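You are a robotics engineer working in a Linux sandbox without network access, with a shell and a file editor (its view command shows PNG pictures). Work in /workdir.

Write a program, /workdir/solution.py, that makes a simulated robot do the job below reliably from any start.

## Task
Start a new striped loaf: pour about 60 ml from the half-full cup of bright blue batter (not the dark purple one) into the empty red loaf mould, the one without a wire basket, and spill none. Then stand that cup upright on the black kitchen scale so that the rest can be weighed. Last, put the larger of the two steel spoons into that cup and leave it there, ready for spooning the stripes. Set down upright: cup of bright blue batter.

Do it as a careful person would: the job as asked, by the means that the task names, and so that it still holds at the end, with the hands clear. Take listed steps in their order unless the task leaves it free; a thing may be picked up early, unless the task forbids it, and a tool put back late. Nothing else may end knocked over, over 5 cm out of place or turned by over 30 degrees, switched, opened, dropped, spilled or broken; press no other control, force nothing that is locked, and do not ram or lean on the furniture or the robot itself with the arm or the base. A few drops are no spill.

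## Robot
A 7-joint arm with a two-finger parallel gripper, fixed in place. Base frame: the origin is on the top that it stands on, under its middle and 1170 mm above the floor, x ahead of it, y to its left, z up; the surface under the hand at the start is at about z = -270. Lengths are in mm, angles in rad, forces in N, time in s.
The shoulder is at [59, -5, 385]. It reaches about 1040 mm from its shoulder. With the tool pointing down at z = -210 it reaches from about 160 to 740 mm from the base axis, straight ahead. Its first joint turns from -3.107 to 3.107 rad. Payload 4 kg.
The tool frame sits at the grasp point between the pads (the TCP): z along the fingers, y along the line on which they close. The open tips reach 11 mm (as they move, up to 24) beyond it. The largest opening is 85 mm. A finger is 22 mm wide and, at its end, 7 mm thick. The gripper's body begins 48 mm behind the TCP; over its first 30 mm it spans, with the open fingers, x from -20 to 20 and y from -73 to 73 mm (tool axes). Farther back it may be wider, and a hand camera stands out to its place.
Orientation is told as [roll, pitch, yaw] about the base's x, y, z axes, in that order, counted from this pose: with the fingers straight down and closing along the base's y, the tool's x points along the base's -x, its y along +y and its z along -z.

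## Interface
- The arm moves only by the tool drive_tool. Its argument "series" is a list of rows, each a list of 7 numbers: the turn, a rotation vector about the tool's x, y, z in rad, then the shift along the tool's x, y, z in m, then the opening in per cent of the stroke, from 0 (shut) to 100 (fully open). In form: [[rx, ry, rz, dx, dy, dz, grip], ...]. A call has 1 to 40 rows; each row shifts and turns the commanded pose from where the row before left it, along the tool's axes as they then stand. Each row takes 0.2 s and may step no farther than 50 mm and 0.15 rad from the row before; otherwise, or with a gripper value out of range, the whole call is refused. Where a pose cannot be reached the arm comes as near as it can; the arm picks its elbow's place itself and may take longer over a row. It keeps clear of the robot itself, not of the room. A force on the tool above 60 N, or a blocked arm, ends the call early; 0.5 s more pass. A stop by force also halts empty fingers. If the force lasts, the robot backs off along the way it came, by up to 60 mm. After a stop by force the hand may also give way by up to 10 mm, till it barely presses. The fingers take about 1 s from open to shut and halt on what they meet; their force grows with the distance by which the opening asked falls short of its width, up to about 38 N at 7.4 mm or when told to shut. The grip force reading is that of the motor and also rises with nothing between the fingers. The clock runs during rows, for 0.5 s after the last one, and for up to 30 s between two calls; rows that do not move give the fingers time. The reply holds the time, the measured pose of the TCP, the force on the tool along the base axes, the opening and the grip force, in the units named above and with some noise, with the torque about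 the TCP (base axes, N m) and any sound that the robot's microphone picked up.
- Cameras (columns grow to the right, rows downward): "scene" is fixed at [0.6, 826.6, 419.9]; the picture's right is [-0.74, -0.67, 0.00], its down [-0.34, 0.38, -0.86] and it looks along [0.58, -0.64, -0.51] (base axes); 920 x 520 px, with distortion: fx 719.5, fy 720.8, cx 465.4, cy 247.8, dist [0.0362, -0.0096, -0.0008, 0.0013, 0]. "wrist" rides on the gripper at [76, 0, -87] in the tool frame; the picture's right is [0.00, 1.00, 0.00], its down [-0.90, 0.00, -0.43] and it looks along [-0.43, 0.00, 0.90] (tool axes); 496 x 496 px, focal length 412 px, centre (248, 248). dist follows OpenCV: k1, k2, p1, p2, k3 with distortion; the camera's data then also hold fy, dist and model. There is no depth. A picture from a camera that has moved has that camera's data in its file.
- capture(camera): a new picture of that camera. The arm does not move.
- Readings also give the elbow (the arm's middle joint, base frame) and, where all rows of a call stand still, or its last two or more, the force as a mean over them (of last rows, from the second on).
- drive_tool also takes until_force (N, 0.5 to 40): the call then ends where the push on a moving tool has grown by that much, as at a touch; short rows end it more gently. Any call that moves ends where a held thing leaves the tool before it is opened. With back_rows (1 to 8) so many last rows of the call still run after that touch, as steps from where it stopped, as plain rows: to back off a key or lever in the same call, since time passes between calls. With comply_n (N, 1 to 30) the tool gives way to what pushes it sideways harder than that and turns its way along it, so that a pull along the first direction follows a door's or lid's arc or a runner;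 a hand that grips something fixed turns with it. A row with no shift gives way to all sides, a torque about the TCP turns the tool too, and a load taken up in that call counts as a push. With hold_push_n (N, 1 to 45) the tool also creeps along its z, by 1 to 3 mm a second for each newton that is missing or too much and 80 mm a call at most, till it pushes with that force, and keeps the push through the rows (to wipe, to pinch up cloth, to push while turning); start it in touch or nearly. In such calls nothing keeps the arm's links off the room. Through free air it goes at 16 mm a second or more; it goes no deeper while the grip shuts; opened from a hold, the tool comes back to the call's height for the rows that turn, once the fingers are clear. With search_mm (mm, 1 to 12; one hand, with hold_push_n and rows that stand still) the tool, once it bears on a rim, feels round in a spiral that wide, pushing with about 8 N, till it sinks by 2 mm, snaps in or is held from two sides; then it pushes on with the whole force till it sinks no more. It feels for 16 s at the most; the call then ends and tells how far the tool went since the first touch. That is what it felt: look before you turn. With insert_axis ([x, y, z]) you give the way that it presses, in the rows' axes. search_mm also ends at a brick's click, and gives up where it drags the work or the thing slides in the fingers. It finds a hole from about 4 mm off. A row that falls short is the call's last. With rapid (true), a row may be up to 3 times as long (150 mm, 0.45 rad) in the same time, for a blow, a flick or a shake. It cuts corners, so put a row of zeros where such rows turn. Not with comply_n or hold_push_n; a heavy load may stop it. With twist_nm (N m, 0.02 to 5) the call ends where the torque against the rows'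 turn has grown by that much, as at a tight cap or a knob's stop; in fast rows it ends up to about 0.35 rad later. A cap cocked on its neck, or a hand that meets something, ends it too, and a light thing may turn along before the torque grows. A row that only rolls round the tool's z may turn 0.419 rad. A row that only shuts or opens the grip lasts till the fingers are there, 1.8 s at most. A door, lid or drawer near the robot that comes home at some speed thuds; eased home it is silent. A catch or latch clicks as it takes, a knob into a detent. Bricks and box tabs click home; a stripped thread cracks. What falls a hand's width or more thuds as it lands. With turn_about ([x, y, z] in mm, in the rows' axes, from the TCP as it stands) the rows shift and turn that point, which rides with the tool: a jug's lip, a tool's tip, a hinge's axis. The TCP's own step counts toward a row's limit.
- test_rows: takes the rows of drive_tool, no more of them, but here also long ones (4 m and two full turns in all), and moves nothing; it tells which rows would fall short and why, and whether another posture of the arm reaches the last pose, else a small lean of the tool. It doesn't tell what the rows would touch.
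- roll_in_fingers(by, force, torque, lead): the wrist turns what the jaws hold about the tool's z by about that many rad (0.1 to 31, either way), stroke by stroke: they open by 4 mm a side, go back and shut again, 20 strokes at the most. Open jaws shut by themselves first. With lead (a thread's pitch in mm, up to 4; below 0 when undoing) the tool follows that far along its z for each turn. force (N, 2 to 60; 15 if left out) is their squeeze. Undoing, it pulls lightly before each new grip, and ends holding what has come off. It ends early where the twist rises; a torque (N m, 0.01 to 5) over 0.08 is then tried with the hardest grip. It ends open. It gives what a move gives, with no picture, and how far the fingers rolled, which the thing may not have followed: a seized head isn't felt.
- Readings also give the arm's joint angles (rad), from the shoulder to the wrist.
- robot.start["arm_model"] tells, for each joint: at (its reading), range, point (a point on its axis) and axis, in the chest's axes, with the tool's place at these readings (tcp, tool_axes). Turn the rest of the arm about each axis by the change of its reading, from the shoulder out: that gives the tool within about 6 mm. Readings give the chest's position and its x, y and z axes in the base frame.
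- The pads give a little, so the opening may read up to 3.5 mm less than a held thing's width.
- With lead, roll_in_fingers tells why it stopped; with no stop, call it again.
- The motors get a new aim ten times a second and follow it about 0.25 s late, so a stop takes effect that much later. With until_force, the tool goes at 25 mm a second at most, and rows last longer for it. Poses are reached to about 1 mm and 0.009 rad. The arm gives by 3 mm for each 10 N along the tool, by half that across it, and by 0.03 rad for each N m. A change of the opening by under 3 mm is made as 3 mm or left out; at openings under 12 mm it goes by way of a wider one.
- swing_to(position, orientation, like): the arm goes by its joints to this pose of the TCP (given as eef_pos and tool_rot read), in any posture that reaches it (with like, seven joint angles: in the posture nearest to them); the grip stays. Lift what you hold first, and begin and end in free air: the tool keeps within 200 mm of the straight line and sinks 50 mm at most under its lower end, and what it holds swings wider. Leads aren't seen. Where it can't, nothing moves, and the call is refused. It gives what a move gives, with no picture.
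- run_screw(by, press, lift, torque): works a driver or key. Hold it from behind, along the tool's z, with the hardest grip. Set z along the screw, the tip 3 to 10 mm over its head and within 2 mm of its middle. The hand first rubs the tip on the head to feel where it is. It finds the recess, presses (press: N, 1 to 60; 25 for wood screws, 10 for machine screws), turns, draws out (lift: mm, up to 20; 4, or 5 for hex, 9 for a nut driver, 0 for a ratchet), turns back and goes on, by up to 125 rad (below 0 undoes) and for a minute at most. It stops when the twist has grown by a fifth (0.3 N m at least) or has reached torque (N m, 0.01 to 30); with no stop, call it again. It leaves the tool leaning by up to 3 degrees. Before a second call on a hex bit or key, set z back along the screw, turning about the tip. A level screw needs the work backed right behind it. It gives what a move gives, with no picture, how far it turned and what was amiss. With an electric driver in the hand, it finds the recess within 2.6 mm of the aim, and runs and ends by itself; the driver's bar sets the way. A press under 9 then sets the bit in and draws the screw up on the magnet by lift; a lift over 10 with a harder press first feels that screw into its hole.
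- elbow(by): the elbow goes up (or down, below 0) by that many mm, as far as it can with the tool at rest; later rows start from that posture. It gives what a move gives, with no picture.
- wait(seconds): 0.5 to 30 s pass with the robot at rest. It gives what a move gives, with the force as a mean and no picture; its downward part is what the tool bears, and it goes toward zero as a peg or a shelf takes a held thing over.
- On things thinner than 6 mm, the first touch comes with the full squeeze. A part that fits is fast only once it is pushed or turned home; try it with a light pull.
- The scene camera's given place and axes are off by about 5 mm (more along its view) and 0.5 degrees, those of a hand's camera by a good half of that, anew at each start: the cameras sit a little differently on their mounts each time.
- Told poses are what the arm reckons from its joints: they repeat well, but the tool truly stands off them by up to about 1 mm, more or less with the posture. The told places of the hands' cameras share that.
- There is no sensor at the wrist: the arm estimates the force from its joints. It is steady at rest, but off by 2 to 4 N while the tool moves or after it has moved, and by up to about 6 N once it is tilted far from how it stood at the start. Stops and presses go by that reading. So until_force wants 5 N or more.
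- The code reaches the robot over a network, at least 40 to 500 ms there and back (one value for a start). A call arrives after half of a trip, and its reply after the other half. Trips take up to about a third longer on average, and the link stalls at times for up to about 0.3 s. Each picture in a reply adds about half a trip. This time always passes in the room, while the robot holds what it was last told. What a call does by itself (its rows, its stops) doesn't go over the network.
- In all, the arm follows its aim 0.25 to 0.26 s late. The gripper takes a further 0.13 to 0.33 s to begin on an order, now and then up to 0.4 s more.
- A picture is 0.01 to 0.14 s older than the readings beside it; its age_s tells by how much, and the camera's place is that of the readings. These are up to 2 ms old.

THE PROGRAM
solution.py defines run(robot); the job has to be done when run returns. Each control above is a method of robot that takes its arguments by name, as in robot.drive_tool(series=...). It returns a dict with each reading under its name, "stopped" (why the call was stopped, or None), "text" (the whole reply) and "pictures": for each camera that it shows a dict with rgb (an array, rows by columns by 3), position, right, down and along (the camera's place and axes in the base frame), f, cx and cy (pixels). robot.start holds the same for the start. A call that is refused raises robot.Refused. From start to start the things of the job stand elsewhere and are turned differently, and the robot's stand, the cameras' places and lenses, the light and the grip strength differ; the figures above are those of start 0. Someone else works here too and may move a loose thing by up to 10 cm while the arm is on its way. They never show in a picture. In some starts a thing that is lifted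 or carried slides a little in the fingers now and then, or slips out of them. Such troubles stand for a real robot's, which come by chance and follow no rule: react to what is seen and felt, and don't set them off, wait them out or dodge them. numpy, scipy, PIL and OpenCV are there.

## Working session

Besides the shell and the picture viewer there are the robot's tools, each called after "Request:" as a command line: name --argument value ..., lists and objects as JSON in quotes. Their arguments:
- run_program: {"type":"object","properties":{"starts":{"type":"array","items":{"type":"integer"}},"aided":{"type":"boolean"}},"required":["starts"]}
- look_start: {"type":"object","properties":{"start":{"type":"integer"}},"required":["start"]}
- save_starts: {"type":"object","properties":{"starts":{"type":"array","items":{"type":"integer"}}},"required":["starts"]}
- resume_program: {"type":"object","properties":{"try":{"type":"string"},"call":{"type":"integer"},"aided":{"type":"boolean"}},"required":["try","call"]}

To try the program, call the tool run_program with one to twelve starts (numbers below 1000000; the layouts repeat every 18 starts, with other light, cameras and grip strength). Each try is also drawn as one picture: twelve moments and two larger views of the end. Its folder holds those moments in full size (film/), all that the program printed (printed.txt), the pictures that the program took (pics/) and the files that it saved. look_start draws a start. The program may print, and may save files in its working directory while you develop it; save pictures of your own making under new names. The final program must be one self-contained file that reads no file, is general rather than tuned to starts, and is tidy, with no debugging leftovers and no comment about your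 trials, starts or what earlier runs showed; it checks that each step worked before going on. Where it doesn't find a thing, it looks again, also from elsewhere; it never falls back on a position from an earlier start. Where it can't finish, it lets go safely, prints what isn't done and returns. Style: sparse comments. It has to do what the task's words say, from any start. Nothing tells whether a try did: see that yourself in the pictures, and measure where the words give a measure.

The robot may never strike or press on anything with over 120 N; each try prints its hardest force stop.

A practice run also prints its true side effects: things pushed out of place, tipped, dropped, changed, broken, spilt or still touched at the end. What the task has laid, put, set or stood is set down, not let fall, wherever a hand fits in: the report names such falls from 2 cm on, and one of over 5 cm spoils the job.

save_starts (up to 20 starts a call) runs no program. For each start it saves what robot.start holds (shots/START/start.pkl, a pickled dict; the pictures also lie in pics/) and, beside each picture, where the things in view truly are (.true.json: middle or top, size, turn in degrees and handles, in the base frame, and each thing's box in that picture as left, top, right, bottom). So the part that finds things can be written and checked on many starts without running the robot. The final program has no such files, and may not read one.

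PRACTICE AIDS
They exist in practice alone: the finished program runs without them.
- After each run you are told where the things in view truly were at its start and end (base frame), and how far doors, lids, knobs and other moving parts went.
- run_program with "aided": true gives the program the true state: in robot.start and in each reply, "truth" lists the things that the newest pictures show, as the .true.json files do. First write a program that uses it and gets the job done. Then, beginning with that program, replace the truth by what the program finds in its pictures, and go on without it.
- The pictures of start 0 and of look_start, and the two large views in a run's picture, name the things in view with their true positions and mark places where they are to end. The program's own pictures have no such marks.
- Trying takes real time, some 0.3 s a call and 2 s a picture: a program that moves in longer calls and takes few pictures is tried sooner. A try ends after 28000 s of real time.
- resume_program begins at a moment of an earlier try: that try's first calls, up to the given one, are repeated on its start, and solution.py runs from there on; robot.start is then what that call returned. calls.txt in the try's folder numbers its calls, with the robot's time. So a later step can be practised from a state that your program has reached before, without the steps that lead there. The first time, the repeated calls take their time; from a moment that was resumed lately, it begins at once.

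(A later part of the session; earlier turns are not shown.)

```bash
cd /workdir; cat > dev/tab2.py <<'E'
import pickle,json,numpy as np
seen={}
for s in range(18):
    for c in ['scene','wrist']:
        T=json.load(open(f'shots/{s}/pics/000_{c}.true.json'))['things']
        t={x['name']:x for x in json.load(open(f'shots/{s}/pics/000_scene.true.json'))['things']}
        for x in T:
            if x['name'] not in seen:
                seen[x['name']]=1
                y={k:v for k,v in x.items() if k not in('box','name','tilt')}
                print(s,t['kitchen scale pan']['top'][:2],x['name'],y)
for s in range(18):
    d=pickle.load(open(f'shots/{s}/start.pkl','rb'))
    print(s,d['tool_rot'],d['joint angles'],d['elbow'],d['chest position'],d['pictures']['wrist']['f'],d['pictures']['wrist']['rgb'].shape, 'dist' in d['pictures']['wrist'])
E
python3 dev/tab2.py
cat > dev/mont2.py <<'E'
import pickle,numpy as np,cv2
ims=[]
for s in [1,6,7,9,10,15]:
    im=pickle.load(open(f'shots/{s}/start.pkl','rb'))['pictures']['wrist']['rgb'][:,:,::-1].copy()
    cv2.putText(im,str(s),(10,30),0,1,(0,255,255),2)
    ims.append(im)
cv2.imwrite(f'dev/w.png',np.vstack([np.hstack(ims[:3]),np.hstack(ims[3:])]))
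E
python3 dev/mont2.py
```

```text
0 [420.0, 182.0] cup of blue batter {'centre': [441.0, 386.0, -220.0], 'size': [88.0, 86.0, 100.0], 'yaw': -55.0, 'foot_top_z': [-270.0, -170.0]}
0 [420.0, 182.0] empty loaf mould {'centre': [711.0, 326.0, -222.0], 'size': [308.0, 104.0, 95.0], 'yaw': 172.0, 'foot_top_z': [-270.0, -175.0]}
0 [420.0, 182.0] kitchen scale pan {'top': [420.0, 182.0, -251.0], 'size': [146.0, 140.0], 'yaw': 180.0}
0 [420.0, 182.0] spoon {'centre': [688.0, 529.0, -261.0], 'size': [189.0, 39.0, 18.0], 'yaw': -154.0, 'foot_top_z': [-270.0, -252.0], 'handles': [[712.0, 540.0, -262.0]]}
0 [420.0, 182.0] rainbow soap loaf {'centre': [750.0, 134.0, -218.0], 'corners': [[614.0, 64.0, -228.0], [903.0, 120.0, -228.0], [886.0, 205.0, -228.0], [597.0, 150.0, -228.0]], 'top_z': -169.0}
0 [420.0, 182.0] wire basket {'centre': [752.0, 135.0, -213.0], 'size': [370.0, 118.0, 114.0], 'yaw': -169.0, 'foot_top_z': [-270.0, -156.0], 'handles': [[914.0, 173.0, -157.0], [577.0, 107.0, -157.0]]}
0 [420.0, 182.0] loaf mould {'centre': [750.0, 135.0, -217.0], 'size': [308.0, 104.0, 95.0], 'yaw': -169.0, 'foot_top_z': [-264.0, -169.0]}
0 [420.0, 182.0] cup of green batter {'centre': [880.0, 10.0, -220.0], 'size': [88.0, 86.0, 100.0], 'yaw': 180.0, 'foot_top_z': [-270.0, -170.0]}
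0 [420.0, 182.0] cup of purple batter {'centre': [780.0, -115.0, -220.0], 'size': [88.0, 86.0, 100.0], 'yaw': -165.0, 'foot_top_z': [-270.0, -170.0]}
0 [420.0, 182.0] cup of orange batter {'centre': [675.0, -100.0, -220.0], 'size': [88.0, 86.0, 100.0], 'yaw': 170.0, 'foot_top_z': [-270.0, -170.0]}
0 [420.0, 182.0] alcohol spray trigger {'centre': [454.0, -150.0, -90.0], 'handles': [[460.0, -153.0, -96.0]], 'moves': 'turns', 'axis': [0.5, 0.87, 0.0], 'pivot': [450.0, -148.0, -68.0], 'now': -0.0, 'shut_open': [0.0, 20.0]}
0 [420.0, 182.0] cup of yellow batter {'centre': [570.0, -125.0, -220.0], 'size': [88.0, 86.0, 100.0], 'yaw': -175.0, 'foot_top_z': [-270.0, -170.0]}
1 [370.0, 232.0] empty mixing cup {'centre': [125.0, 330.0, -220.0], 'size': [88.0, 86.0, 100.0], 'yaw': 180.0, 'foot_top_z': [-270.0, -170.0]}
1 [370.0, 232.0] microwave door {'centre': [-34.0, 192.0, -129.0], 'handles': [[-179.0, 244.0, -129.0]], 'moves': 'turns', 'axis': [0.0, 0.0, -1.0], 'pivot': [138.0, 206.0, -135.0], 'now': 0.0, 'shut_open': [0.0, 100.0]}
1 [370.0, 232.0] kitchen scale tare button {'centre': [315.0, 336.0, -251.0], 'handles': [[315.0, 336.0, -249.0]], 'moves': 'slides', 'axis': [0.01, -0.01, -1.0], 'now': -0.0, 'shut_open': [0.0, 2.0]}
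1 [370.0, 232.0] swirl stick {'centre': [225.0, 270.0, -267.0], 'size': [220.0, 6.0, 6.0], 'yaw': -89.0, 'foot_top_z': [-270.0, -264.0]}
1 [370.0, 232.0] sponge {'centre': [-40.0, 345.0, -254.0], 'corners': [[-23.0, 294.0, -267.0], [1.0, 381.0, -267.0], [-57.0, 396.0, -267.0], [-80.0, 309.0, -241.0]], 'top_z': -238.0}
3 [420.0, 182.0] lid {'centre': [390.0, 20.0, -161.0], 'size': [26.0, 26.0, 16.0], 'yaw': 170.0, 'foot_top_z': [-169.0, -153.0]}
3 [420.0, 182.0] bottle of patchouli oil {'centre': [390.0, 20.0, -213.0], 'size': [48.0, 48.0, 113.0], 'yaw': 170.0, 'foot_top_z': [-270.0, -157.0]}
3 [420.0, 182.0] teaspoon {'centre': [485.0, 79.0, -263.0], 'size': [140.0, 29.0, 14.0], 'yaw': -99.0, 'foot_top_z': [-271.0, -254.0], 'handles': [[488.0, 99.0, -263.0]]}
3 [420.0, 182.0] kitchen scale {'centre': [420.0, 200.0, -260.0], 'size': [170.0, 220.0, 18.0], 'yaw': 180.0, 'foot_top_z': [-270.0, -250.0]}
3 [420.0, 182.0] alcohol spray {'centre': [428.0, -135.0, -158.0], 'size': [98.0, 70.0, 225.0], 'yaw': 150.0, 'foot_top_z': [-270.0, -45.0]}
6 [420.0, 182.0] soap trimming {'centre': [-31.0, 447.0, -266.0], 'size': [27.0, 19.0, 8.0], 'yaw': -155.0, 'foot_top_z': [-270.0, -262.0]}
13 [420.0, 182.0] kitchen roll {'centre': [280.0, -150.0, -155.0], 'size': [112.0, 112.0, 230.0], 'yaw': 180.0, 'foot_top_z': [-270.0, -40.0]}
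13 [420.0, 182.0] microwave plug {'centre': [355.0, -241.0, -100.0], 'size': [36.0, 40.0, 43.0], 'yaw': 180.0, 'foot_top_z': [-120.0, -80.0]}
16 [370.0, 182.0] cup of red batter {'centre': [935.0, -120.0, -220.0], 'size': [88.0, 86.0, 100.0], 'yaw': -150.0, 'foot_top_z': [-270.0, -170.0]}
16 [370.0, 182.0] infrared thermometer {'centre': [1067.0, -8.0, -196.0], 'size': [93.0, 38.0, 148.0], 'yaw': -105.0, 'foot_top_z': [-270.0, -122.0], 'handles': [[1072.0, 10.0, -220.0]]}
16 [370.0, 182.0] trigger of the thermometer {'centre': [1066.0, -10.0, -185.0], 'handles': [[1065.0, -16.0, -185.0]], 'moves': 'slides', 'axis': [0.26, 0.97, 0.0], 'now': -0.0, 'shut_open': [0.0, 5.0]}
0 [0.0, -0.002, -0.002] [-0.157, 1.323, -0.929, 0.646, 0.904, 1.415, 2.789] [460.2, -71.9, 492.8] [-0.1, -0.1, 384.8] 411.8 (496, 496, 3) False
1 [0.002, 0.0, -0.002] [1.239, 0.637, -0.101, 2.002, 0.124, 0.506, 1.71] [147.0, 234.9, 722.9] [-0.1, -0.0, 385.1] 411.8 (496, 496, 3) False
2 [0.002, 0.0, 0.0] [0.394, 1.281, 1.014, 0.675, -0.958, 1.477, -2.972] [437.0, 147.0, 500.0] [-0.1, -0.0, 384.9] 411.8 (496, 496, 3) False
3 [0.0, 0.0, 0.0] [0.939, 1.058, 1.126, 1.819, -1.117, 1.066, -2.499] [285.1, 293.1, 587.1] [-0.1, 0.0, 384.8] 411.8 (496, 496, 3) False
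4 [0.0, 0.0, 0.0] [-2.299, -1.138, -1.789, 1.67, -1.15, 1.332, -2.412] [305.9, 296.0, 556.0] [-0.1, -0.0, 384.9] 411.8 (496, 496, 3) False
5 [0.0, 0.0, 0.0] [1.059, 1.052, 1.157, 1.899, -1.148, 1.059, -2.525] [247.9, 315.9, 589.0] [0.1, -0.0, 384.7] 411.8 (496, 496, 3) False
6 [0.001, 0.0, 0.0] [1.309, 0.859, -0.115, 1.546, 0.129, 0.744, 1.663] [147.9, 306.0, 659.9] [-0.0, 0.1, 384.9] 411.8 (496, 496, 3) False
7 [0.002, 0.0, 0.0] [1.246, 0.859, 0.033, 1.382, -0.033, 0.901, 1.939] [167.0, 299.9, 659.0] [-0.1, 0.2, 384.8] 411.8 (496, 496, 3) False
8 [0.0, 0.0, 0.0] [0.094, 1.297, -0.665, 0.651, 0.66, 1.325, 2.651] [463.0, 30.9, 502.1] [-0.2, -0.0, 384.9] 411.8 (496, 496, 3) False
9 [0.0, 0.0, 0.0] [1.326, 0.962, 1.045, 1.922, -1.063, 0.948, -2.88] [153.1, 335.9, 621.0] [0.1, -0.0, 384.7] 411.8 (496, 496, 3) False
10 [0.002, 0.0, -0.002] [0.829, 0.7, -0.031, 1.953, 0.042, 0.489, 2.25] [247.0, 195.9, 707.0] [-0.2, -0.0, 384.7] 411.8 (496, 496, 3) False
11 [0.002, 0.0, 0.0] [1.445, 0.86, 1.119, 2.335, -1.234, 0.81, -2.557] [108.8, 319.0, 655.2] [0.1, 0.0, 384.7] 411.8 (496, 496, 3) False
12 [0.0, 0.002, 0.0] [0.796, 0.693, 0.042, 1.967, -0.059, 0.482, 2.431] [252.0, 187.9, 708.1] [0.0, 0.1, 384.7] 411.8 (496, 496, 3) False
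13 [0.0, -0.002, -0.002] [-2.194, -0.956, -1.946, 2.26, -1.25, 0.929, -2.056] [251.3, 290.0, 623.0] [-0.2, -0.2, 384.7] 411.8 (496, 496, 3) False
14 [0.0, 0.0, -0.002] [-0.086, 1.344, -0.904, 0.656, 0.895, 1.381, 2.716] [466.9, -42.8, 484.0] [0.2, 0.1, 384.8] 411.8 (496, 496, 3) False
15 [0.002, 0.0, 0.0] [1.012, 0.789, 0.641, 1.911, 2.41, -0.689, 0.077] [225.0, 252.1, 678.9] [0.1, -0.0, 384.9] 411.8 (496, 496, 3) False
16 [0.0, 0.0, -0.004] [0.286, 1.321, 0.988, 0.707, -0.96, 1.412, -2.848] [454.9, 106.9, 484.0] [-0.1, 0.1, 384.9] 411.8 (496, 496, 3) False
17 [0.0, -0.002, 0.0] [-1.988, -0.956, -1.951, 2.25, -1.244, 0.93, -2.276] [188.1, 323.2, 622.1] [-0.1, -0.1, 384.8] 411.8 (496, 496, 3) False
```

View /workdir/dev/w.png

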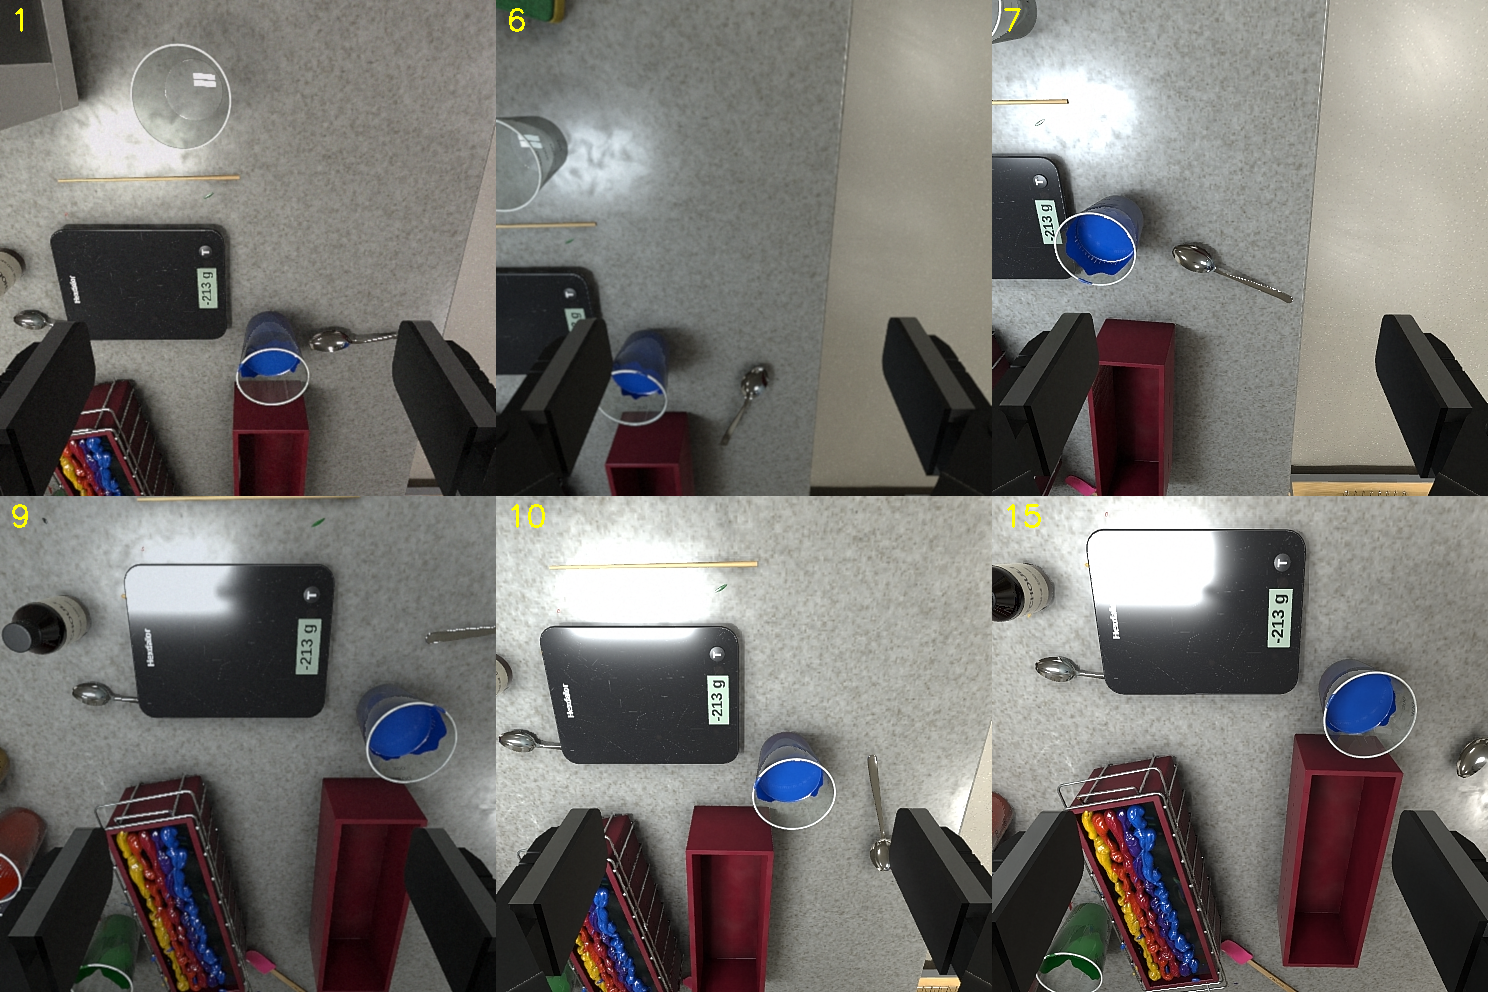

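```bash
cd /workdir
cat > dev/kin.py <<'E'
import numpy as np
from scipy.spatial.transform import Rotation as Rot
DOWN=np.diag([-1.,1,-1])
def rotvec(v):
    return Rot.from_rotvec(v).as_matrix()
def aim(az,dip,roll=0.):
    z=np.array([np.cos(dip)*np.cos(az),np.cos(dip)*np.sin(az),-np.sin(dip)])
    x=np.array([np.sin(dip)*np.cos(az),np.sin(dip)*np.sin(az),np.cos(dip)])
    return np.column_stack([x,np.cross(z,x),z])@rotvec([0,0,roll])
class Kin:
    def __init__(s,start):
        m=start['arm_model']
        C=np.array(start['chest axes']).T; o=np.array(start['chest position'])
        s.at=np.array(m['at']); s.lo,s.hi=np.array(m['range']).T
        s.pt=np.array(m['point'])@C.T+o
        s.ax=np.array(m['axis'])@C.T; s.ax/=np.linalg.norm(s.ax,axis=1)[:,None]
        s.tcp=C@m['tcp']+o; s.R=C@np.array(m['tool_axes']).T
    def fk(s,q):
        Rs=Rot.from_rotvec(s.ax*(q-s.at)[:,None]).as_matrix()
        R=np.eye(3);t=np.zeros(3);P=np.zeros((7,3));A=np.zeros((7,3))
        for i in range(7):
            P[i]=R@s.pt[i]+t;A[i]=R@s.ax[i]
            R=R@Rs[i];t=P[i]-R@s.pt[i]
        return R@s.tcp+t,R@s.R,P,A
    def ik(s,p,R,q0,it=60):
        q=np.array(q0,float)
        for k in range(it):
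            pp,RR,P,A=s.fk(q)
            e=np.r_[(p-pp)/400,Rot.from_matrix(R@RR.T).as_rotvec()]
            if np.abs(e).max()<5e-4: return q
            J=np.vstack([np.cross(A,pp-P).T/400,A.T])
            dq=J.T@np.linalg.solve(J@J.T+2e-3*np.eye(6),e)
            q=np.clip(q+dq*min(1,.4/np.abs(dq).max()),s.lo+.02,s.hi-.02)
        return None
E
cat > dev/k1.py <<'E'
import pickle,sys;sys.path.insert(0,'dev')
from kin import *
np.set_printoptions(precision=2,suppress=True,linewidth=150)
K=Kin(pickle.load(open('shots/10/start.pkl','rb')))
for s in range(0,18,3):
    d=pickle.load(open(f'shots/{s}/start.pkl','rb'))
    print(K.fk(np.array(d['joint angles']))[0]-d['eef_pos'])
print(K.fk(np.zeros(7))[2],K.fk(np.zeros(7))[0])
r=np.radians
q0=[.8,.9,0,1.5,0,.7,-.8]
for nm,p,az,dip in [('survey',(500,400,120),0,90),('survey',(500,400,120),40,75),('grasp',(450,380,-220),0,20),('grasp',(450,380,-220),-20,20),('grasp',(325,376,-220),-20,20),('grasp',(500,435,-220),0,20),('grasp',(500,435,-220),20,20),('pour0',(590,370,-90),0,20),('pour',(600,370,-100),0,90),('pour',(600,420,-100),0,85),('place',(420,182,-200),-60,20),('place',(370,232,-200),-60,20),('place',(420,182,-200),-45,20),('place',(420,182,-200),-70,20)]:
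    q=K.ik(np.array(p),aim(r(az),r(dip)),q0)
    print(nm,p,az,dip,q, None if q is None else K.fk(q)[2][[3,5]].round().tolist())
E
python3 dev/k1.py
```

```text
[-0.16  0.52  0.45]
[-0.67  0.06 -0.7 ]
[-0.07  0.1   0.23]
[-0.04 -0.15 -0.07]
[0.01 0.41 0.18]
[ 0.48 -0.28 -0.09]
[[  59.8    -0.02  256.4 ]
 [  59.84   -5.41  384.7 ]
 [  59.74  -11.79  595.1 ]
 [  59.78   -5.35  805.45]
 [  59.78    0.97 1013.85]
 [  59.73    1.2  1119.81]
 [  59.76    1.35 1287.31]] [  59.74    1.39 1429.31]
survey (500, 400, 120) 0 90 [ 0.73  0.97 -0.    1.26  0.01  0.91 -0.74] [[321.0, 228.0, 623.0], [500.0, 400.0, 429.0]]
survey (500, 400, 120) 40 75 [ 0.66  0.86 -0.14  1.6   0.27  0.44 -0.26] [[314.0, 190.0, 661.0], [439.0, 348.0, 419.0]]
grasp (450, 380, -220) 0 20 None None
grasp (450, 380, -220) -20 20 None None
grasp (325, 376, -220) -20 20 None None
grasp (500, 435, -220) 0 20 None None
grasp (500, 435, -220) 20 20 None None
pour0 (590, 370, -90) 0 20 None None
pour (600, 370, -100) 0 90 [ 0.6   1.49 -0.01  0.8   0.01  0.85 -0.6 ] [[410.0, 231.0, 418.0], [600.0, 370.0, 210.0]]
pour (600, 420, -100) 0 85 [ 0.7   1.52  0.04  0.74  0.02  0.82 -0.71] [[386.0, 265.0, 408.0], [573.0, 420.0, 208.0]]
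place (420, 182, -200) -60 20 [ 1.52  2.18  0.96  0.81 -0.32  1.27 -2.35] [[87.0, 342.0, 141.0], [275.0, 434.0, -94.0]]
place (370, 232, -200) -60 20 [ 1.55  2.16  0.93  0.65 -0.3   1.45 -2.43] [[74.0, 346.0, 145.0], [225.0, 484.0, -94.0]]
place (420, 182, -200) -45 20 None None
place (420, 182, -200) -70 20 [ 1.32  2.17  0.94  0.55 -0.27  1.5  -2.44] [[155.0, 331.0, 142.0], [321.0, 455.0, -94.0]]
```

```bash
cd /workdir; cat >> dev/kin.py <<'E'
    def ik2(s,p,R,q0,margin=.05,it=80):
        q0=np.array(q0,float);q=q0.copy();lo,hi=s.lo+margin,s.hi-margin
        for k in range(it):
            pp,RR,P,A=s.fk(q)
            e=np.r_[(p-pp)/400,Rot.from_matrix(R@RR.T).as_rotvec()]
            if np.abs(e).max()<1e-3: return q
            J=np.vstack([np.cross(A,pp-P).T/400,A.T])
            for _ in range(2):
                dq=J.T@np.linalg.solve(J@J.T+1e-3*np.eye(6),e)
                stuck=((q<=lo)&(dq<0))|((q>=hi)&(dq>0))
                if not stuck.any():break
                J[:,stuck]=0
            q=np.clip(q+dq*min(1,.3/(np.abs(dq).max()+1e-9)),lo,hi)
        return None
E
cat > dev/k2.py <<'E'
import pickle,sys;sys.path.insert(0,'dev')
from kin import *
np.set_printoptions(precision=2,suppress=True,linewidth=150)
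K=Kin(pickle.load(open('shots/10/start.pkl','rb')))
r=np.radians
def best(p,R):
    for q0 in ([1.2,1.9,0,1.0,0,-1,0],[1.2,1.9,0,1.0,.5,-1,-1],[1.2,1.9,0.3,1.0,1,-1,-1.5]):
        q=K.ik2(np.array(p,float),R,q0)
        if q is not None:return q
for p in [(450,380,-215),(325,376,-215),(500,435,-215),(500,370,-215),(420,182,-196),(370,232,-196),(370,182,-196),(420,232,-196)]:
  for dip in (10,20,30):
    print(p,dip,[az for az in range(-90,91,10) if best(p,aim(r(az),r(dip))) is not None])
for p,az,dip in [((450,380,-215),0,20),((450,380,-215),-20,20),((590,370,-90),0,20),((590,370,-90),0,50),((590,370,-90),0,85),((420,182,-196),-60,20),((420,182,-196),-45,20)]:
    q=best(p,aim(r(az),r(dip)));print(p,az,dip,q,None if q is None else K.fk(q)[2][[3,5]].round().tolist())
E
python3 dev/k2.py
```

```text
(450, 380, -215) 10 []
(450, 380, -215) 20 [-20, -10, 0, 10, 20, 30, 40, 50, 60, 70, 80, 90]
(450, 380, -215) 30 [-40, -30, -20, -10, 0, 10, 20, 30, 40, 50, 60, 70, 80, 90]
(325, 376, -215) 10 []
(325, 376, -215) 20 [-30, -20, -10, 0, 10, 20, 30, 40, 70, 80, 90]
(325, 376, -215) 30 [-40, -30, -20, -10, 0, 10, 20, 30, 40, 50, 60, 70, 80, 90]
(500, 435, -215) 10 []
(500, 435, -215) 20 [-10, 0, 10, 20, 30, 40, 50, 60, 70, 80, 90]
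(500, 435, -215) 30 [-20, -10, 0, 10, 20, 30, 40, 50, 60, 70, 80, 90]
(500, 370, -215) 10 []
(500, 370, -215) 20 [-20, -10, 0, 10, 20, 30, 40, 50, 60, 70, 80, 90]
(500, 370, -215) 30 [-30, -20, -10, 0, 10, 20, 30, 40, 50, 60, 70, 80, 90]
(420, 182, -196) 10 [-50, -40, -30, -20, 70, 80, 90]
(420, 182, -196) 20 [-70, -60, -50, -40, -30, -20, -10, 0, 50, 60, 70, 80, 90]
(420, 182, -196) 30 [-90, -80, -70, -60, -50, -40, -30, -20, -10, 0, 10, 20, 30, 40, 50, 60, 70, 80, 90]
(370, 232, -196) 10 [-40, -30, -20, -10, 80, 90]
(370, 232, -196) 20 [-70, -60, -50, -40, -30, -20, -10, 0, 10, 60, 70, 80, 90]
(370, 232, -196) 30 [-90, -80, -70, -60, -50, -40, -30, -20, -10, 0, 10, 20, 30, 40, 50, 60, 70, 80, 90]
(370, 182, -196) 10 [-50, -40, -30, -20, 80, 90]
(370, 182, -196) 20 [-80, -70, -60, -50, -40, -30, -20, -10, 0, 60, 70, 80, 90]
(370, 182, -196) 30 [-90, -80, -70, -60, -50, -40, -30, -20, -10, 0, 10, 20, 50, 60, 70, 80, 90]
(420, 232, -196) 10 [-40, -30, -20, -10, 70, 80, 90]
(420, 232, -196) 20 [-60, -50, -40, -30, -20, -10, 0, 10, 20, 50, 60, 70, 80, 90]
(420, 232, -196) 30 [-80, -70, -60, -50, -40, -30, -20, -10, 0, 10, 20, 30, 40, 50, 60, 70, 80, 90]
(450, 380, -215) 0 20 [ 1.07  2.06 -0.35  1.08 -0.94 -1.48  0.17] [[244.0, 323.0, 188.0], [159.0, 380.0, -109.0]]
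(450, 380, -215) -20 20 [ 1.16  2.13 -0.48  0.63 -1.26 -1.51  0.43] [[209.0, 325.0, 163.0], [177.0, 479.0, -109.0]]
(590, 370, -90) 0 20 [ 0.85  1.72 -0.21  1.36 -0.87 -1.34  0.18] [[338.0, 309.0, 322.0], [299.0, 370.0, 16.0]]
(590, 370, -90) 0 50 [ 0.83  1.41 -0.01  1.47 -1.14 -0.56  0.38] [[343.0, 304.0, 451.0], [391.0, 370.0, 147.0]]
(590, 370, -90) 0 85 [ 0.78  1.42  0.36  1.02 -0.47  0.7  -0.38] [[359.0, 290.0, 444.0], [563.0, 370.0, 218.0]]
(420, 182, -196) -60 20 [ 0.85  2.1  -0.6   0.79 -1.54 -1.73  0.17] [[306.0, 271.0, 177.0], [274.0, 434.0, -90.0]]
(420, 182, -196) -45 20 [ 0.84  2.07 -0.54  1.07 -1.37 -1.7   0.03] [[311.0, 273.0, 186.0], [214.0, 388.0, -90.0]]
```

```bash
cd /workdir; cat > dev/lib0.py <<'E'
import pickle, cv2
np.set_printoptions(precision=3,suppress=True,linewidth=170)
rad=np.radians
class Arm:
    def __init__(s,robot):
        s.robot=robot; s.kin=Kin(robot.start) if 'arm_model' in robot.start else None
        s.grip=100.; s.n=0; s.take(robot.start)
    def take(s,r):
        s.r=r; s.p=np.array(r['eef_pos'],float)
        s.R=Rot.from_euler('xyz',r['tool_rot']).as_matrix()@DOWN
        s.q=np.array(r['joint angles']); return r
    def rows(s,poses,grip):
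        p,R=s.p,s.R;out=[]
        for p1,R1 in poses:
            out.append([*Rot.from_matrix(R.T@R1).as_rotvec(),*(R.T@(p1-p)/1000),grip]);p,R=p1,R1
        return [[float(v) for v in r] for r in out]
    def line(s,p,R,v=150,w=.5):
        turn=Rot.from_matrix(s.R.T@R).as_rotvec();d=np.array(p)-s.p
        n=int(np.ceil(1.5*max(np.linalg.norm(d)/v,np.linalg.norm(turn)/w,.1)/.2))
        u=np.arange(1,n+1)/n;u=u*u*(3-2*u)
        return [(s.p+d*k,s.R@rotvec(turn*k)) for k in u]
    def move(s,p,R=None,v=150,w=.5,**kw):
        R=s.R if R is None else R
        poses=s.line(p,R,v,w)
        while poses:
            s.take(s.robot.drive_tool(series=s.rows(poses[:40],s.grip),**kw));poses=poses[40:]
            if s.r['stopped']:break
        s.log('move',p,R)
        return s.r
    def log(s,w,p=None,R=None):
        e='' if p is None else f"err {s.p-p} {Rot.from_matrix(s.R@R.T).as_rotvec()}"
        r=s.r
        print(w,r['clock'],s.p,e,'q',s.q.round(2),'F',r['wrist_force'],r['moment'],'gap',r['finger_gap'],r['grasp_force'],r['stopped'],list(r.get('pictures',{})))
    def jaws(s,g,n=1):
        s.grip=g;s.take(s.robot.drive_tool(series=[[0,0,0,0,0,0,float(g)]]*n));s.log('jaws %.1f'%g)
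    def swing(s,p,R,like=None):
        kw={} if like is None else dict(like=[float(v) for v in like])
        s.take(s.robot.swing_to(position=[float(v) for v in p],orientation=[float(v) for v in Rot.from_matrix(R@DOWN).as_euler('xyz')],**kw));s.log('swing',p,R)
    def shot(s,cam,name):
        r=s.robot.capture(camera=cam);pic=r['pictures'][cam]
        pickle.dump(dict(pic=pic,p=s.p,R=s.R,truth=r.get('truth'),gap=s.r['finger_gap']),open(f'{name}.pkl','wb'))
        return pic
def truth(r,name):
    return next(t for t in r['truth'] if t['name']==name)
E
cat > dev/e1.py <<'E'
def run(robot):
    a=Arm(robot)
    print([ (t['name']) for t in robot.start['truth']])
    cup=np.array(truth(robot.start,'cup of blue batter')['centre'])
    p=np.array([480,380,120.]);R=aim(rad(0),rad(70))
    q=a.kin.ik2(p,R,[.8,.9,0,1.6,-1.5,-.4,.8]);print(q)
    a.swing(p,R,q)
    print(a.r['text'])
    a.shot('wrist','survey')
    a.move([cup[0]-20,cup[1],-60],aim(0,rad(64)));print(a.r['text'])
    a.shot('wrist','top')
    R=aim(0,rad(25));g=np.array([cup[0],cup[1],-215.])
    a.move(g-R[:,2]*150+[0,0,60],R);a.shot('wrist','side1')
    a.move(g-R[:,2]*100,R);a.shot('wrist','side2');a.shot('scene','side2s')
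E
cat dev/kin.py dev/lib0.py dev/e1.py > solution.py
```

```text
(no output)
```

Request:
run_program --starts '[0]' --aided true

```text
start 0: the program ran to its end; ended at 20 s after 9 calls; force stops 0; side effects: none; picture: runs/002_start0/film.png
truly, at the start (base frame, mm): cup of blue batter middle [441.0, 386.0, -220.0], turned -55.0 degrees; empty loaf mould middle [711.0, 326.0, -222.0], turned 172.0 degrees; kitchen scale pan top [420.0, 182.0, -251.0], turned 180.0 degrees; spoon middle [688.0, 529.0, -261.0], turned -154.0 degrees; rainbow soap loaf middle [750.0, 134.0, -218.0]; wire basket middle [752.0, 135.0, -213.0], turned -169.0 degrees; loaf mould middle [750.0, 135.0, -217.0], turned -169.0 degrees; cup of green batter middle [880.0, 10.0, -220.0], turned 180.0 degrees; cup of purple batter middle [780.0, -115.0, -220.0], turned -165.0 degrees; cup of orange batter middle [675.0, -100.0, -220.0], turned 170.0 degrees; alcohol spray trigger middle [454.0, -150.0, -90.0], turned to -0.0 degrees (shut 0.0, open 20.0); cup of yellow batter middle [570.0, -125.0, -220.0], turned -175.0 degrees
truly, at the end (base frame, mm): cup of blue batter middle [441.0, 386.0, -220.0], turned -55.0 degrees; empty loaf mould middle [711.0, 326.0, -222.0], turned 172.0 degrees; spoon middle [688.0, 529.0, -261.0], turned -154.0 degrees; swirl stick middle [275.0, 220.0, -267.0], turned -89.0 degrees; empty mixing cup middle [175.0, 280.0, -220.0], turned 180.0 degrees; kitchen scale middle [420.0, 200.0, -260.0], turned 180.0 degrees; teaspoon middle [485.0, 79.0, -263.0], turned -99.0 degrees; lid middle [390.0, 20.0, -161.0], turned 170.0 degrees; bottle of patchouli oil middle [390.0, 20.0, -213.0], turned 170.0 degrees; microwave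 door middle [16.0, 142.0, -129.0], turned to 0.0 degrees (shut 0.0, open 100.0)
truly, parts that move: alcohol spray trigger turns from 0 (shut) to 20 (open) degrees: -0 at the start, -0 to -0 on the way, -0 at the end; kitchen scale tare button slides from 0 (shut) to 2 (open) mm: -0 at the start, -0 to -0 on the way, -0 at the end; microwave door turns from 0 (shut) to 100 (open) degrees: 0 at the start, 0 to 0 on the way, 0 at the end
hen scale pan', 'spoon', 'rainbow soap loaf', 'wire basket', 'loaf mould', 'cup of green batter', 'cup of purple batter', 'cup of orange batter', 'alcohol spray trigger', 'cup of yellow batter']
[ 0.687  0.866 -0.308  1.684 -2.158 -0.608  1.451]
swing 5.1 [612.7 458.5 114.4] err [132.7  78.5  -5.6] [ 0.325 -0.498  1.721] q [ 0.09  1.28 -0.63  1.2  -0.46  0.56  1.94] F [-0.1, 1.1, 0.5] [-0.21, 0.07, -0.03] gap 85.1 0.1 the arm was blocked (forearm on something outside); the commanded pose is now the measured one []
clock: 5.1
eef_pos: [612.7, 458.5, 114.4]
tool_rot: [0.225, 0.838, -1.246]
wrist_force: [-0.1, 1.1, 0.5]
moment: [-0.21, 0.07, -0.03]
finger_gap: 85.1
grasp_force: 0.1
joint angles: [0.093, 1.283, -0.628, 1.204, -0.463, 0.557, 1.941]
elbow: [461.0, 30.0, 508.0]
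the forearm leant on something, up to 48 N
chest position: [0.0, 0.0, 384.8]
chest axes: [[1.0, 0.0001, -0.0002], [-0.0001, 1.0, -0.0002], [0.0002, 0.0002, 1.0]]
hardest press of base, trunk or arm so far: 45 N
stops so far: 1
stopped: the arm was blocked (forearm on something outside); the commanded pose is now the measured one
move 8.3 [590.9 451.2  76.7] err [169.9  65.2 136.7] [ 0.23  -0.367  1.549] q [ 0.06  1.31 -0.68  1.39 -0.53  0.28  1.92] F [-0.7, -1.8, 2.0] [-0.03, 0.0, -0.13] gap 85.1 0.1 stopped in row 7: the arm was blocked (forearm on something outside); the commanded pose is now the measured one []
clock: 8.3
eef_pos: [590.9, 451.2, 76.7]
tool_rot: [0.127, 0.831, -1.493]
wrist_force: [-0.7, -1.8, 2.0]
moment: [-0.03, 0.0, -0.13]
finger_gap: 85.1
grasp_force: 0.1
joint angles: [0.056, 1.311, -0.684, 1.389, -0.532, 0.284, 1.918]
elbow: [464.9, 16.0, 497.1]
joints allow a turn about the tool's z of: [5.411, -2.443]
the forearm leant on something, up to 52 N
chest position: [-0.1, -0.1, 384.8]
chest axes: [[1.0, 0.0, 0.0], [0.0, 1.0, 0.0], [0.0, 0.0, 1.0]]
hardest press of base, trunk or arm so far: 49 N
stops so far: 2
stopped in row 7: the arm was blocked (forearm on something outside); the commanded pose is now the measured one
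move 14.1 [547.6 437.1  45.9] err [242.546  51.1   137.507] [-0.248  0.15   1.292] q [ 0.12  1.28 -0.54  1.72  0.67 -0.39  0.51] F [-1.7, -0.5, 0.8] [-0.12, -0.07, -0.23] gap 85.1 0.1 stopped in row 8: the arm was blocked; the commanded pose is now the measured one []
move 19.2 [ 349.7  386.2 -170.7] err [-0.669  0.2    2.038] [0.003 0.    0.008] q [ 1.06  2.   -0.62  1.36 -0.87 -1.74  0.16] F [-0.5, -1.4, 0.9] [0.19, 0.16, 0.06] gap 85.1 0.0 None []
```

View /workdir/runs/002_start0/film.png

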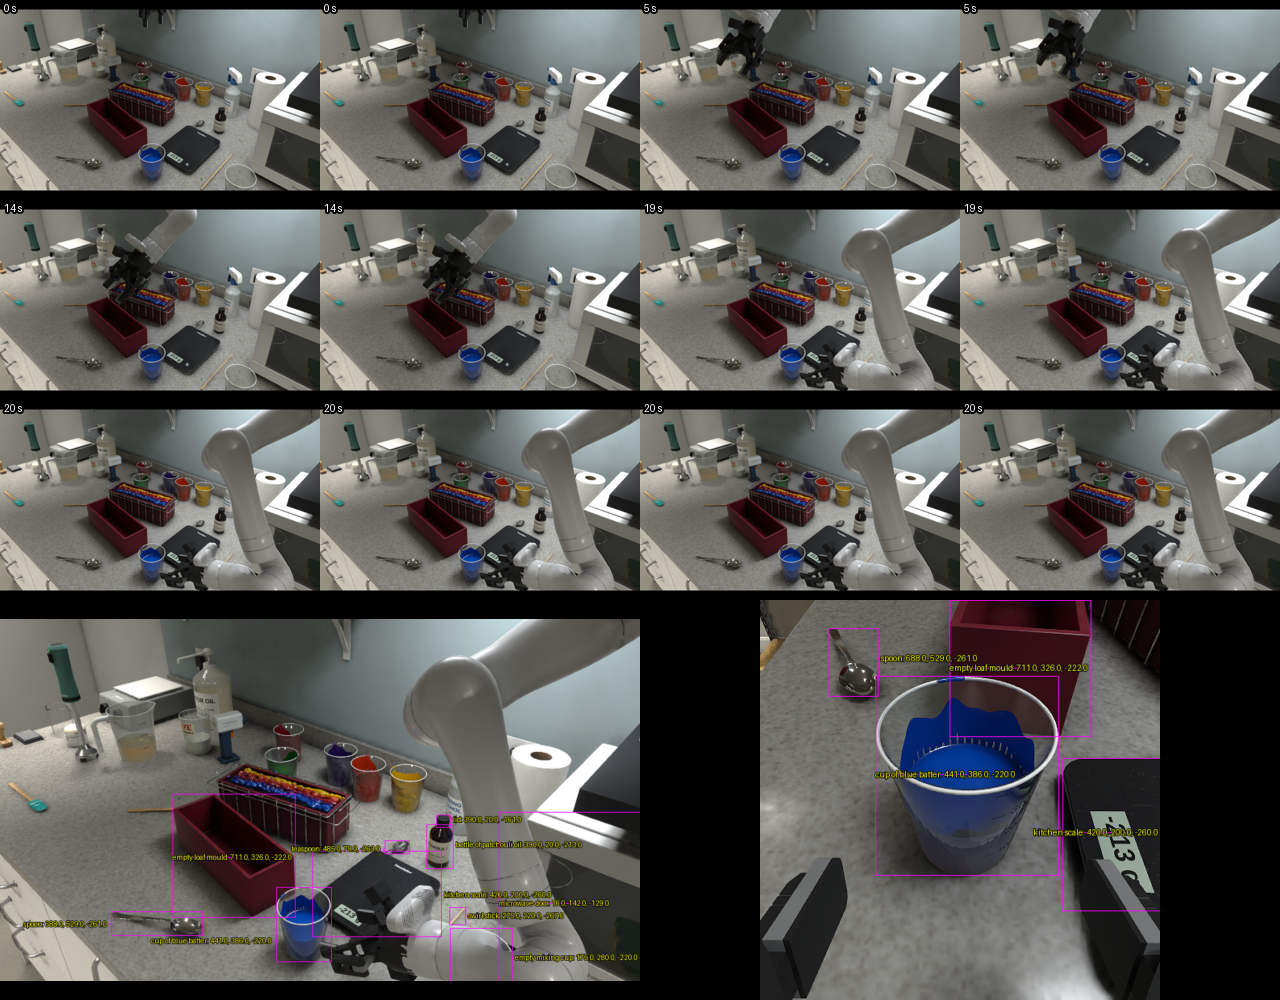

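```bash
cd /workdir; ls -R runs/002_start0; cat runs/002_start0/calls.txt | cut -c1-200
```

```text
runs/002_start0:
calls.txt
film
film.png
pics
printed.txt
side1.pkl
side2.pkl
side2s.pkl
solution.py
survey.pkl
top.pkl

runs/002_start0/film:
00_0s.png
01_0s.png
02_5s.png
03_5s.png
04_14s.png
05_14s.png
06_19s.png
07_19s.png
08_20s.png
09_20s.png
10_20s.png
11_20s.png

runs/002_start0/pics:
000_scene.json
000_scene.png
000_wrist.json
000_wrist.png
003_wrist.json
003_wrist.png
005_wrist.json
005_wrist.png
008_wrist.json
008_wrist.png
011_wrist.json
011_wrist.png
012_scene.json
012_scene.png
1 5.1 s swing_to
2 5.3 s capture
3 8.3 s drive_tool
4 8.6 s capture
5 14.1 s drive_tool
6 14.4 s capture
7 19.2 s drive_tool
8 19.4 s capture
9 20.0 s capture
```

```bash
cd /workdir; cat > dev/k3.py <<'E'
import pickle,sys,json;sys.path.insert(0,'dev')
from kin import *
np.set_printoptions(precision=0,suppress=True,linewidth=150)
K=Kin(pickle.load(open('shots/0/start.pkl','rb')))
for q in ([0.093, 1.283, -0.628, 1.204, -0.463, 0.557, 1.941],[0.056, 1.311, -0.684, 1.389, -0.532, 0.284, 1.918],[ 0.12,1.28,-0.54,1.72,0.67,-0.39,0.51]):
    print(K.fk(np.array(q))[2][[3,5]].ravel())
for s in range(18):
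    d=pickle.load(open(f'shots/{s}/start.pkl','rb'))
    t={x['name']:x for x in json.load(open(f'shots/{s}/pics/000_scene.true.json'))['things']}
    off=np.array([420,182,-251])-t['kitchen scale pan']['top']
    P=K.fk(np.array(d['joint angles']))[2][[1,3,5]]+off
    print(s,P.ravel(),d['pictures']['scene']['position']+off)
E
python3 dev/k3.py
cat > dev/e2.py <<'E'
def run(robot):
    a=Arm(robot)
    a.move([300,560,100],a.R)
    k=0
    for p,az,dip in [((350,560,100),-70,-20),((350,560,100),-70,-55),((350,560,100),-110,-40),((350,560,100),-30,-40)]:
        R=aim(rad(az),rad(dip))
        q=a.kin.ik2(np.array(p),R,[1.8,1.5,0,1.2,-1.5,-1.5,0]);print(q)
        try:
            a.swing(p,R,q)
            a.shot('wrist',f'up{k}')
        except Exception as e: print(e)
        k+=1
E
cat dev/kin.py dev/lib0.py dev/e2.py > solution.py
```

```text
[461.  31. 508. 618. 223. 316.]
[465.  16. 497. 569. 222. 284.]
[460.  42. 509. 471. 209. 243.]
0 [ 59.  -5. 385. 460. -72. 493. 751.  40. 450.] [  1. 827. 420.]
1 [115. -52. 385. 196. 184. 724. 212. 337. 449.] [1072.  -15.  610.]
2 [ 62.  -5. 385. 437. 147. 500. 746.  99. 465.] [268. 899. 550.]
3 [ 64.  -3. 385. 285. 293. 586. 505. 132. 429.] [149. 768. 611.]
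4 [ 56.   3. 385. 306. 296. 556. 535.  95. 475.] [213. 704. 677.]
5 [ 65.  -3. 385. 248. 316. 588. 471. 162. 429.] [-15. 465. 606.]
6 [ 65.  -1. 385. 148. 306. 660. 161. 519. 430.] [512. 878. 657.]
7 [115.  -2. 385. 217. 300. 660. 299. 532. 464.] [1077.  819.  501.]
8 [110. -55. 385. 513. -19. 502. 780. 129. 429.] [-33. 458. 578.]
9 [ 65. -51. 385. 153. 286. 621. 397. 224. 433.] [ 72. 863. 472.]
10 [ 64.  -4. 385. 247. 196. 707. 335. 315. 429.] [-32. 683. 483.]
11 [115.  -1. 385. 159. 319. 655. 347. 198. 434.] [995. 732. 475.]
12 [ 64.  -4. 385. 252. 188. 708. 358. 288. 430.] [1278.  324.  396.]
13 [ 56.   3. 385. 251. 290. 623. 369.  71. 430.] [1108.  391.  669.]
14 [ 59.  -5. 385. 467. -43. 484. 747.  88. 430.] [400. 904. 545.]
15 [ 64.  -3. 385. 225. 252. 679. 422. 241. 433.] [ 212. 1004.  435.]
16 [111.  -5. 385. 505. 107. 484. 802.  21. 429.] [-34. 602. 559.]
17 [105.   2. 385. 238. 323. 623. 401. 135. 430.] [ 67. 722. 511.]
```

Request:
run_program --starts '[6]' --aided true

```text
start 6: the program ran to its end; ended at 4 s after 5 calls; force stops 0; side effects: none; picture: runs/003_start6/film.png
truly, at the start (base frame, mm): cup of blue batter middle [469.0, 373.0, -220.0], turned 88.0 degrees; empty loaf mould middle [750.0, 370.0, -222.0], turned 180.0 degrees; kitchen scale pan top [420.0, 182.0, -251.0], turned 180.0 degrees; spoon middle [586.0, 508.0, -261.0], turned 160.0 degrees; empty mixing cup middle [175.0, 280.0, -220.0], turned 180.0 degrees; soap trimming middle [-31.0, 447.0, -266.0], turned -155.0 degrees
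truly, at the end (base frame, mm): cup of blue batter middle [469.0, 373.0, -220.0], turned 88.0 degrees; empty loaf mould middle [750.0, 370.0, -222.0], turned 180.0 degrees; kitchen scale pan top [420.0, 182.0, -251.0], turned 180.0 degrees; spoon middle [586.0, 508.0, -261.0], turned 160.0 degrees; empty mixing cup middle [175.0, 280.0, -220.0], turned 180.0 degrees; kitchen scale tare button middle [365.0, 286.0, -251.0], slid to -0.0 (shut 0.0, open 2.0)
truly, parts that move: kitchen scale tare button slides from 0 (shut) to 2 (open) mm: -0 at the start, -0 to -0 on the way, -0 at the end
move 2.3 [300.2 559.6  99.9] err [ 0.2 -0.4 -0.1] [-0.002  0.002  0.   ] q [ 1.1   1.04 -0.13  1.2   0.14  0.92  1.89] F [-0.7, 0.7, -1.0] [-0.11, -0.08, 0.06] gap 85.3 0.1 None []
None
it found no way there; nothing moved
None
it found no way there; nothing moved
None
it found no way there; nothing moved
None
it found no way there; nothing moved
```

```bash
cd /workdir; cat > dev/k4.py <<'E'
import pickle,sys,json;sys.path.insert(0,'dev')
from kin import *
np.set_printoptions(precision=2,suppress=True,linewidth=150)
K=Kin(pickle.load(open('shots/6/start.pkl','rb')))
r=np.radians
q=np.array([1.309, 0.859, -0.115, 1.546, 0.129, 0.744, 1.663])
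for p,az,dip in [((300,560,120),0,60),((350,560,150),-10,30),((380,520,150),-25,0),((380,520,150),-40,-15),((350,520,150),-55,-15),((250,520,150),-70,-15),((500,520,150),-20,-10)]:
    R=aim(r(az),r(dip),np.pi)
    q1=K.ik2(np.array(p,float),R,q,it=200);print(p,az,dip,q1,None if q1 is None else K.fk(q1)[2][[3,5]].round().tolist())
    if q1 is not None:q=q1
E
python3 dev/k4.py
```

```text
(300, 560, 120) 0 60 [1.57 1.   0.29 1.41 0.43 0.72 1.4 ] [[65.0, 354.0, 612.0], [145.0, 560.0, 388.0]]
(350, 560, 150) -10 30 [1.81 1.27 0.61 1.2  0.54 1.   1.06] [[-30.0, 393.0, 505.0], [86.0, 607.0, 305.0]]
(380, 520, 150) -25 0 [1.74 1.7  0.79 0.71 0.55 1.59 0.99] [[-3.0, 412.0, 327.0], [100.0, 651.0, 150.0]]
(380, 520, 150) -40 -15 None None
(350, 520, 150) -55 -15 None None
(250, 520, 150) -70 -15 None None
(500, 520, 150) -20 -10 [1.56 1.83 0.92 0.61 0.68 1.47 0.96] [[72.0, 405.0, 272.0], [214.0, 624.0, 96.0]]
```

```bash
cd /workdir; cat > dev/e2.py <<'E'
def run(robot):
    a=Arm(robot)
    k=0
    for p,az,dip,look in [((300,560,120),0,60,0),((350,560,150),-10,30,0),((380,520,150),-25,0,1),((300,480,170),-35,-5,1),((500,520,150),-20,-10,1)]:
        R=aim(rad(az),rad(dip),np.pi)
        a.move(p,R)
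        if a.r['stopped']:break
        if look:a.shot('wrist',f'up{k}');k+=1
E
cat dev/kin.py dev/lib0.py dev/e2.py > solution.py
cat > dev/show.py <<'E'
import sys,pickle,cv2,numpy as np
# show.py out cols scale files...
out,cols,sc=sys.argv[1],int(sys.argv[2]),float(sys.argv[3])
ims=[]
for f in sys.argv[4:]:
    im=pickle.load(open(f,'rb'))['pic']['rgb'][:,:,::-1].copy() if f.endswith('pkl') else cv2.imread(f)
    im=cv2.resize(im,None,fx=sc,fy=sc,interpolation=cv2.INTER_CUBIC if sc>1 else cv2.INTER_AREA)
    cv2.putText(im,'/'.join(f.split('/')[1:]).replace('pics/','').replace('start','s')[:-4],(4,14),0,.45,(0,255,255),1)
    ims.append(im)
H=max(i.shape[0] for i in ims);W=max(i.shape[1] for i in ims)
rows=(len(ims)+cols-1)//cols
M=np.zeros((H*rows,W*cols,3),np.uint8)
for k,i in enumerate(ims):M[k//cols*H:k//cols*H+i.shape[0],k%cols*W:k%cols*W+i.shape[1]]=i
cv2.imwrite(out,M)
E
```

```text
(no output)
```

Request:
run_program --starts '[6]' --aided true

```text
start 6: the program ran to its end; ended at 15 s after 8 calls; force stops 0; side effects: none; picture: runs/004_start6/film.png
truly, at the start (base frame, mm): cup of blue batter middle [469.0, 373.0, -220.0], turned 88.0 degrees; empty loaf mould middle [750.0, 370.0, -222.0], turned 180.0 degrees; kitchen scale pan top [420.0, 182.0, -251.0], turned 180.0 degrees; spoon middle [586.0, 508.0, -261.0], turned 160.0 degrees; empty mixing cup middle [175.0, 280.0, -220.0], turned 180.0 degrees; soap trimming middle [-31.0, 447.0, -266.0], turned -155.0 degrees
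truly, at the end (base frame, mm): cup of blue batter middle [469.0, 373.0, -220.0], turned 88.0 degrees; empty loaf mould middle [750.0, 370.0, -222.0], turned 180.0 degrees; spoon middle [586.0, 508.0, -261.0], turned 160.0 degrees
move 2.3 [300.2 560.1 120.2] err [0.2 0.1 0.2] [-0.004  0.004  0.001] q [1.57 1.   0.28 1.4  0.42 0.73 1.41] F [-0.7, 2.5, -2.1] [-0.21, -0.07, -0.04] gap 85.3 0.2 None []
move 5.0 [350.2 559.9 150.2] err [ 0.2 -0.1  0.2] [ 0.003 -0.004 -0.002] q [1.8  1.27 0.6  1.2  0.56 1.01 1.04] F [0.8, 2.8, -3.3] [-0.14, -0.02, -0.03] gap 85.3 0.1 None []
move 7.8 [379.5 519.4 149.3] err [-0.5 -0.6 -0.7] [-0.002 -0.     0.005] q [1.74 1.69 0.78 0.72 0.57 1.58 0.98] F [0.1, 4.2, -2.5] [0.02, 0.31, -0.26] gap 85.3 0.0 None []
move 10.3 [299.1 480.6 170.4] err [-0.9  0.6  0.4] [ 0.002 -0.001  0.002] q [1.79 1.71 0.75 0.64 0.52 1.88 0.99] F [0.0, 4.3, -1.9] [0.1, 0.37, -0.08] gap 85.3 0.0 None []
move 14.1 [500.9 518.9 149.1] err [ 0.9 -1.1 -0.9] [-0.001  0.    -0.007] q [1.55 1.83 0.9  0.6  0.7  1.49 0.96] F [0.5, 3.8, -2.0] [0.12, 0.43, -0.09] gap 85.3 0.0 None []
```

```bash
cd /workdir; python3 dev/show.py dev/v.png 3 1 runs/004*/up*.pkl
```

```text
(no output)
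```

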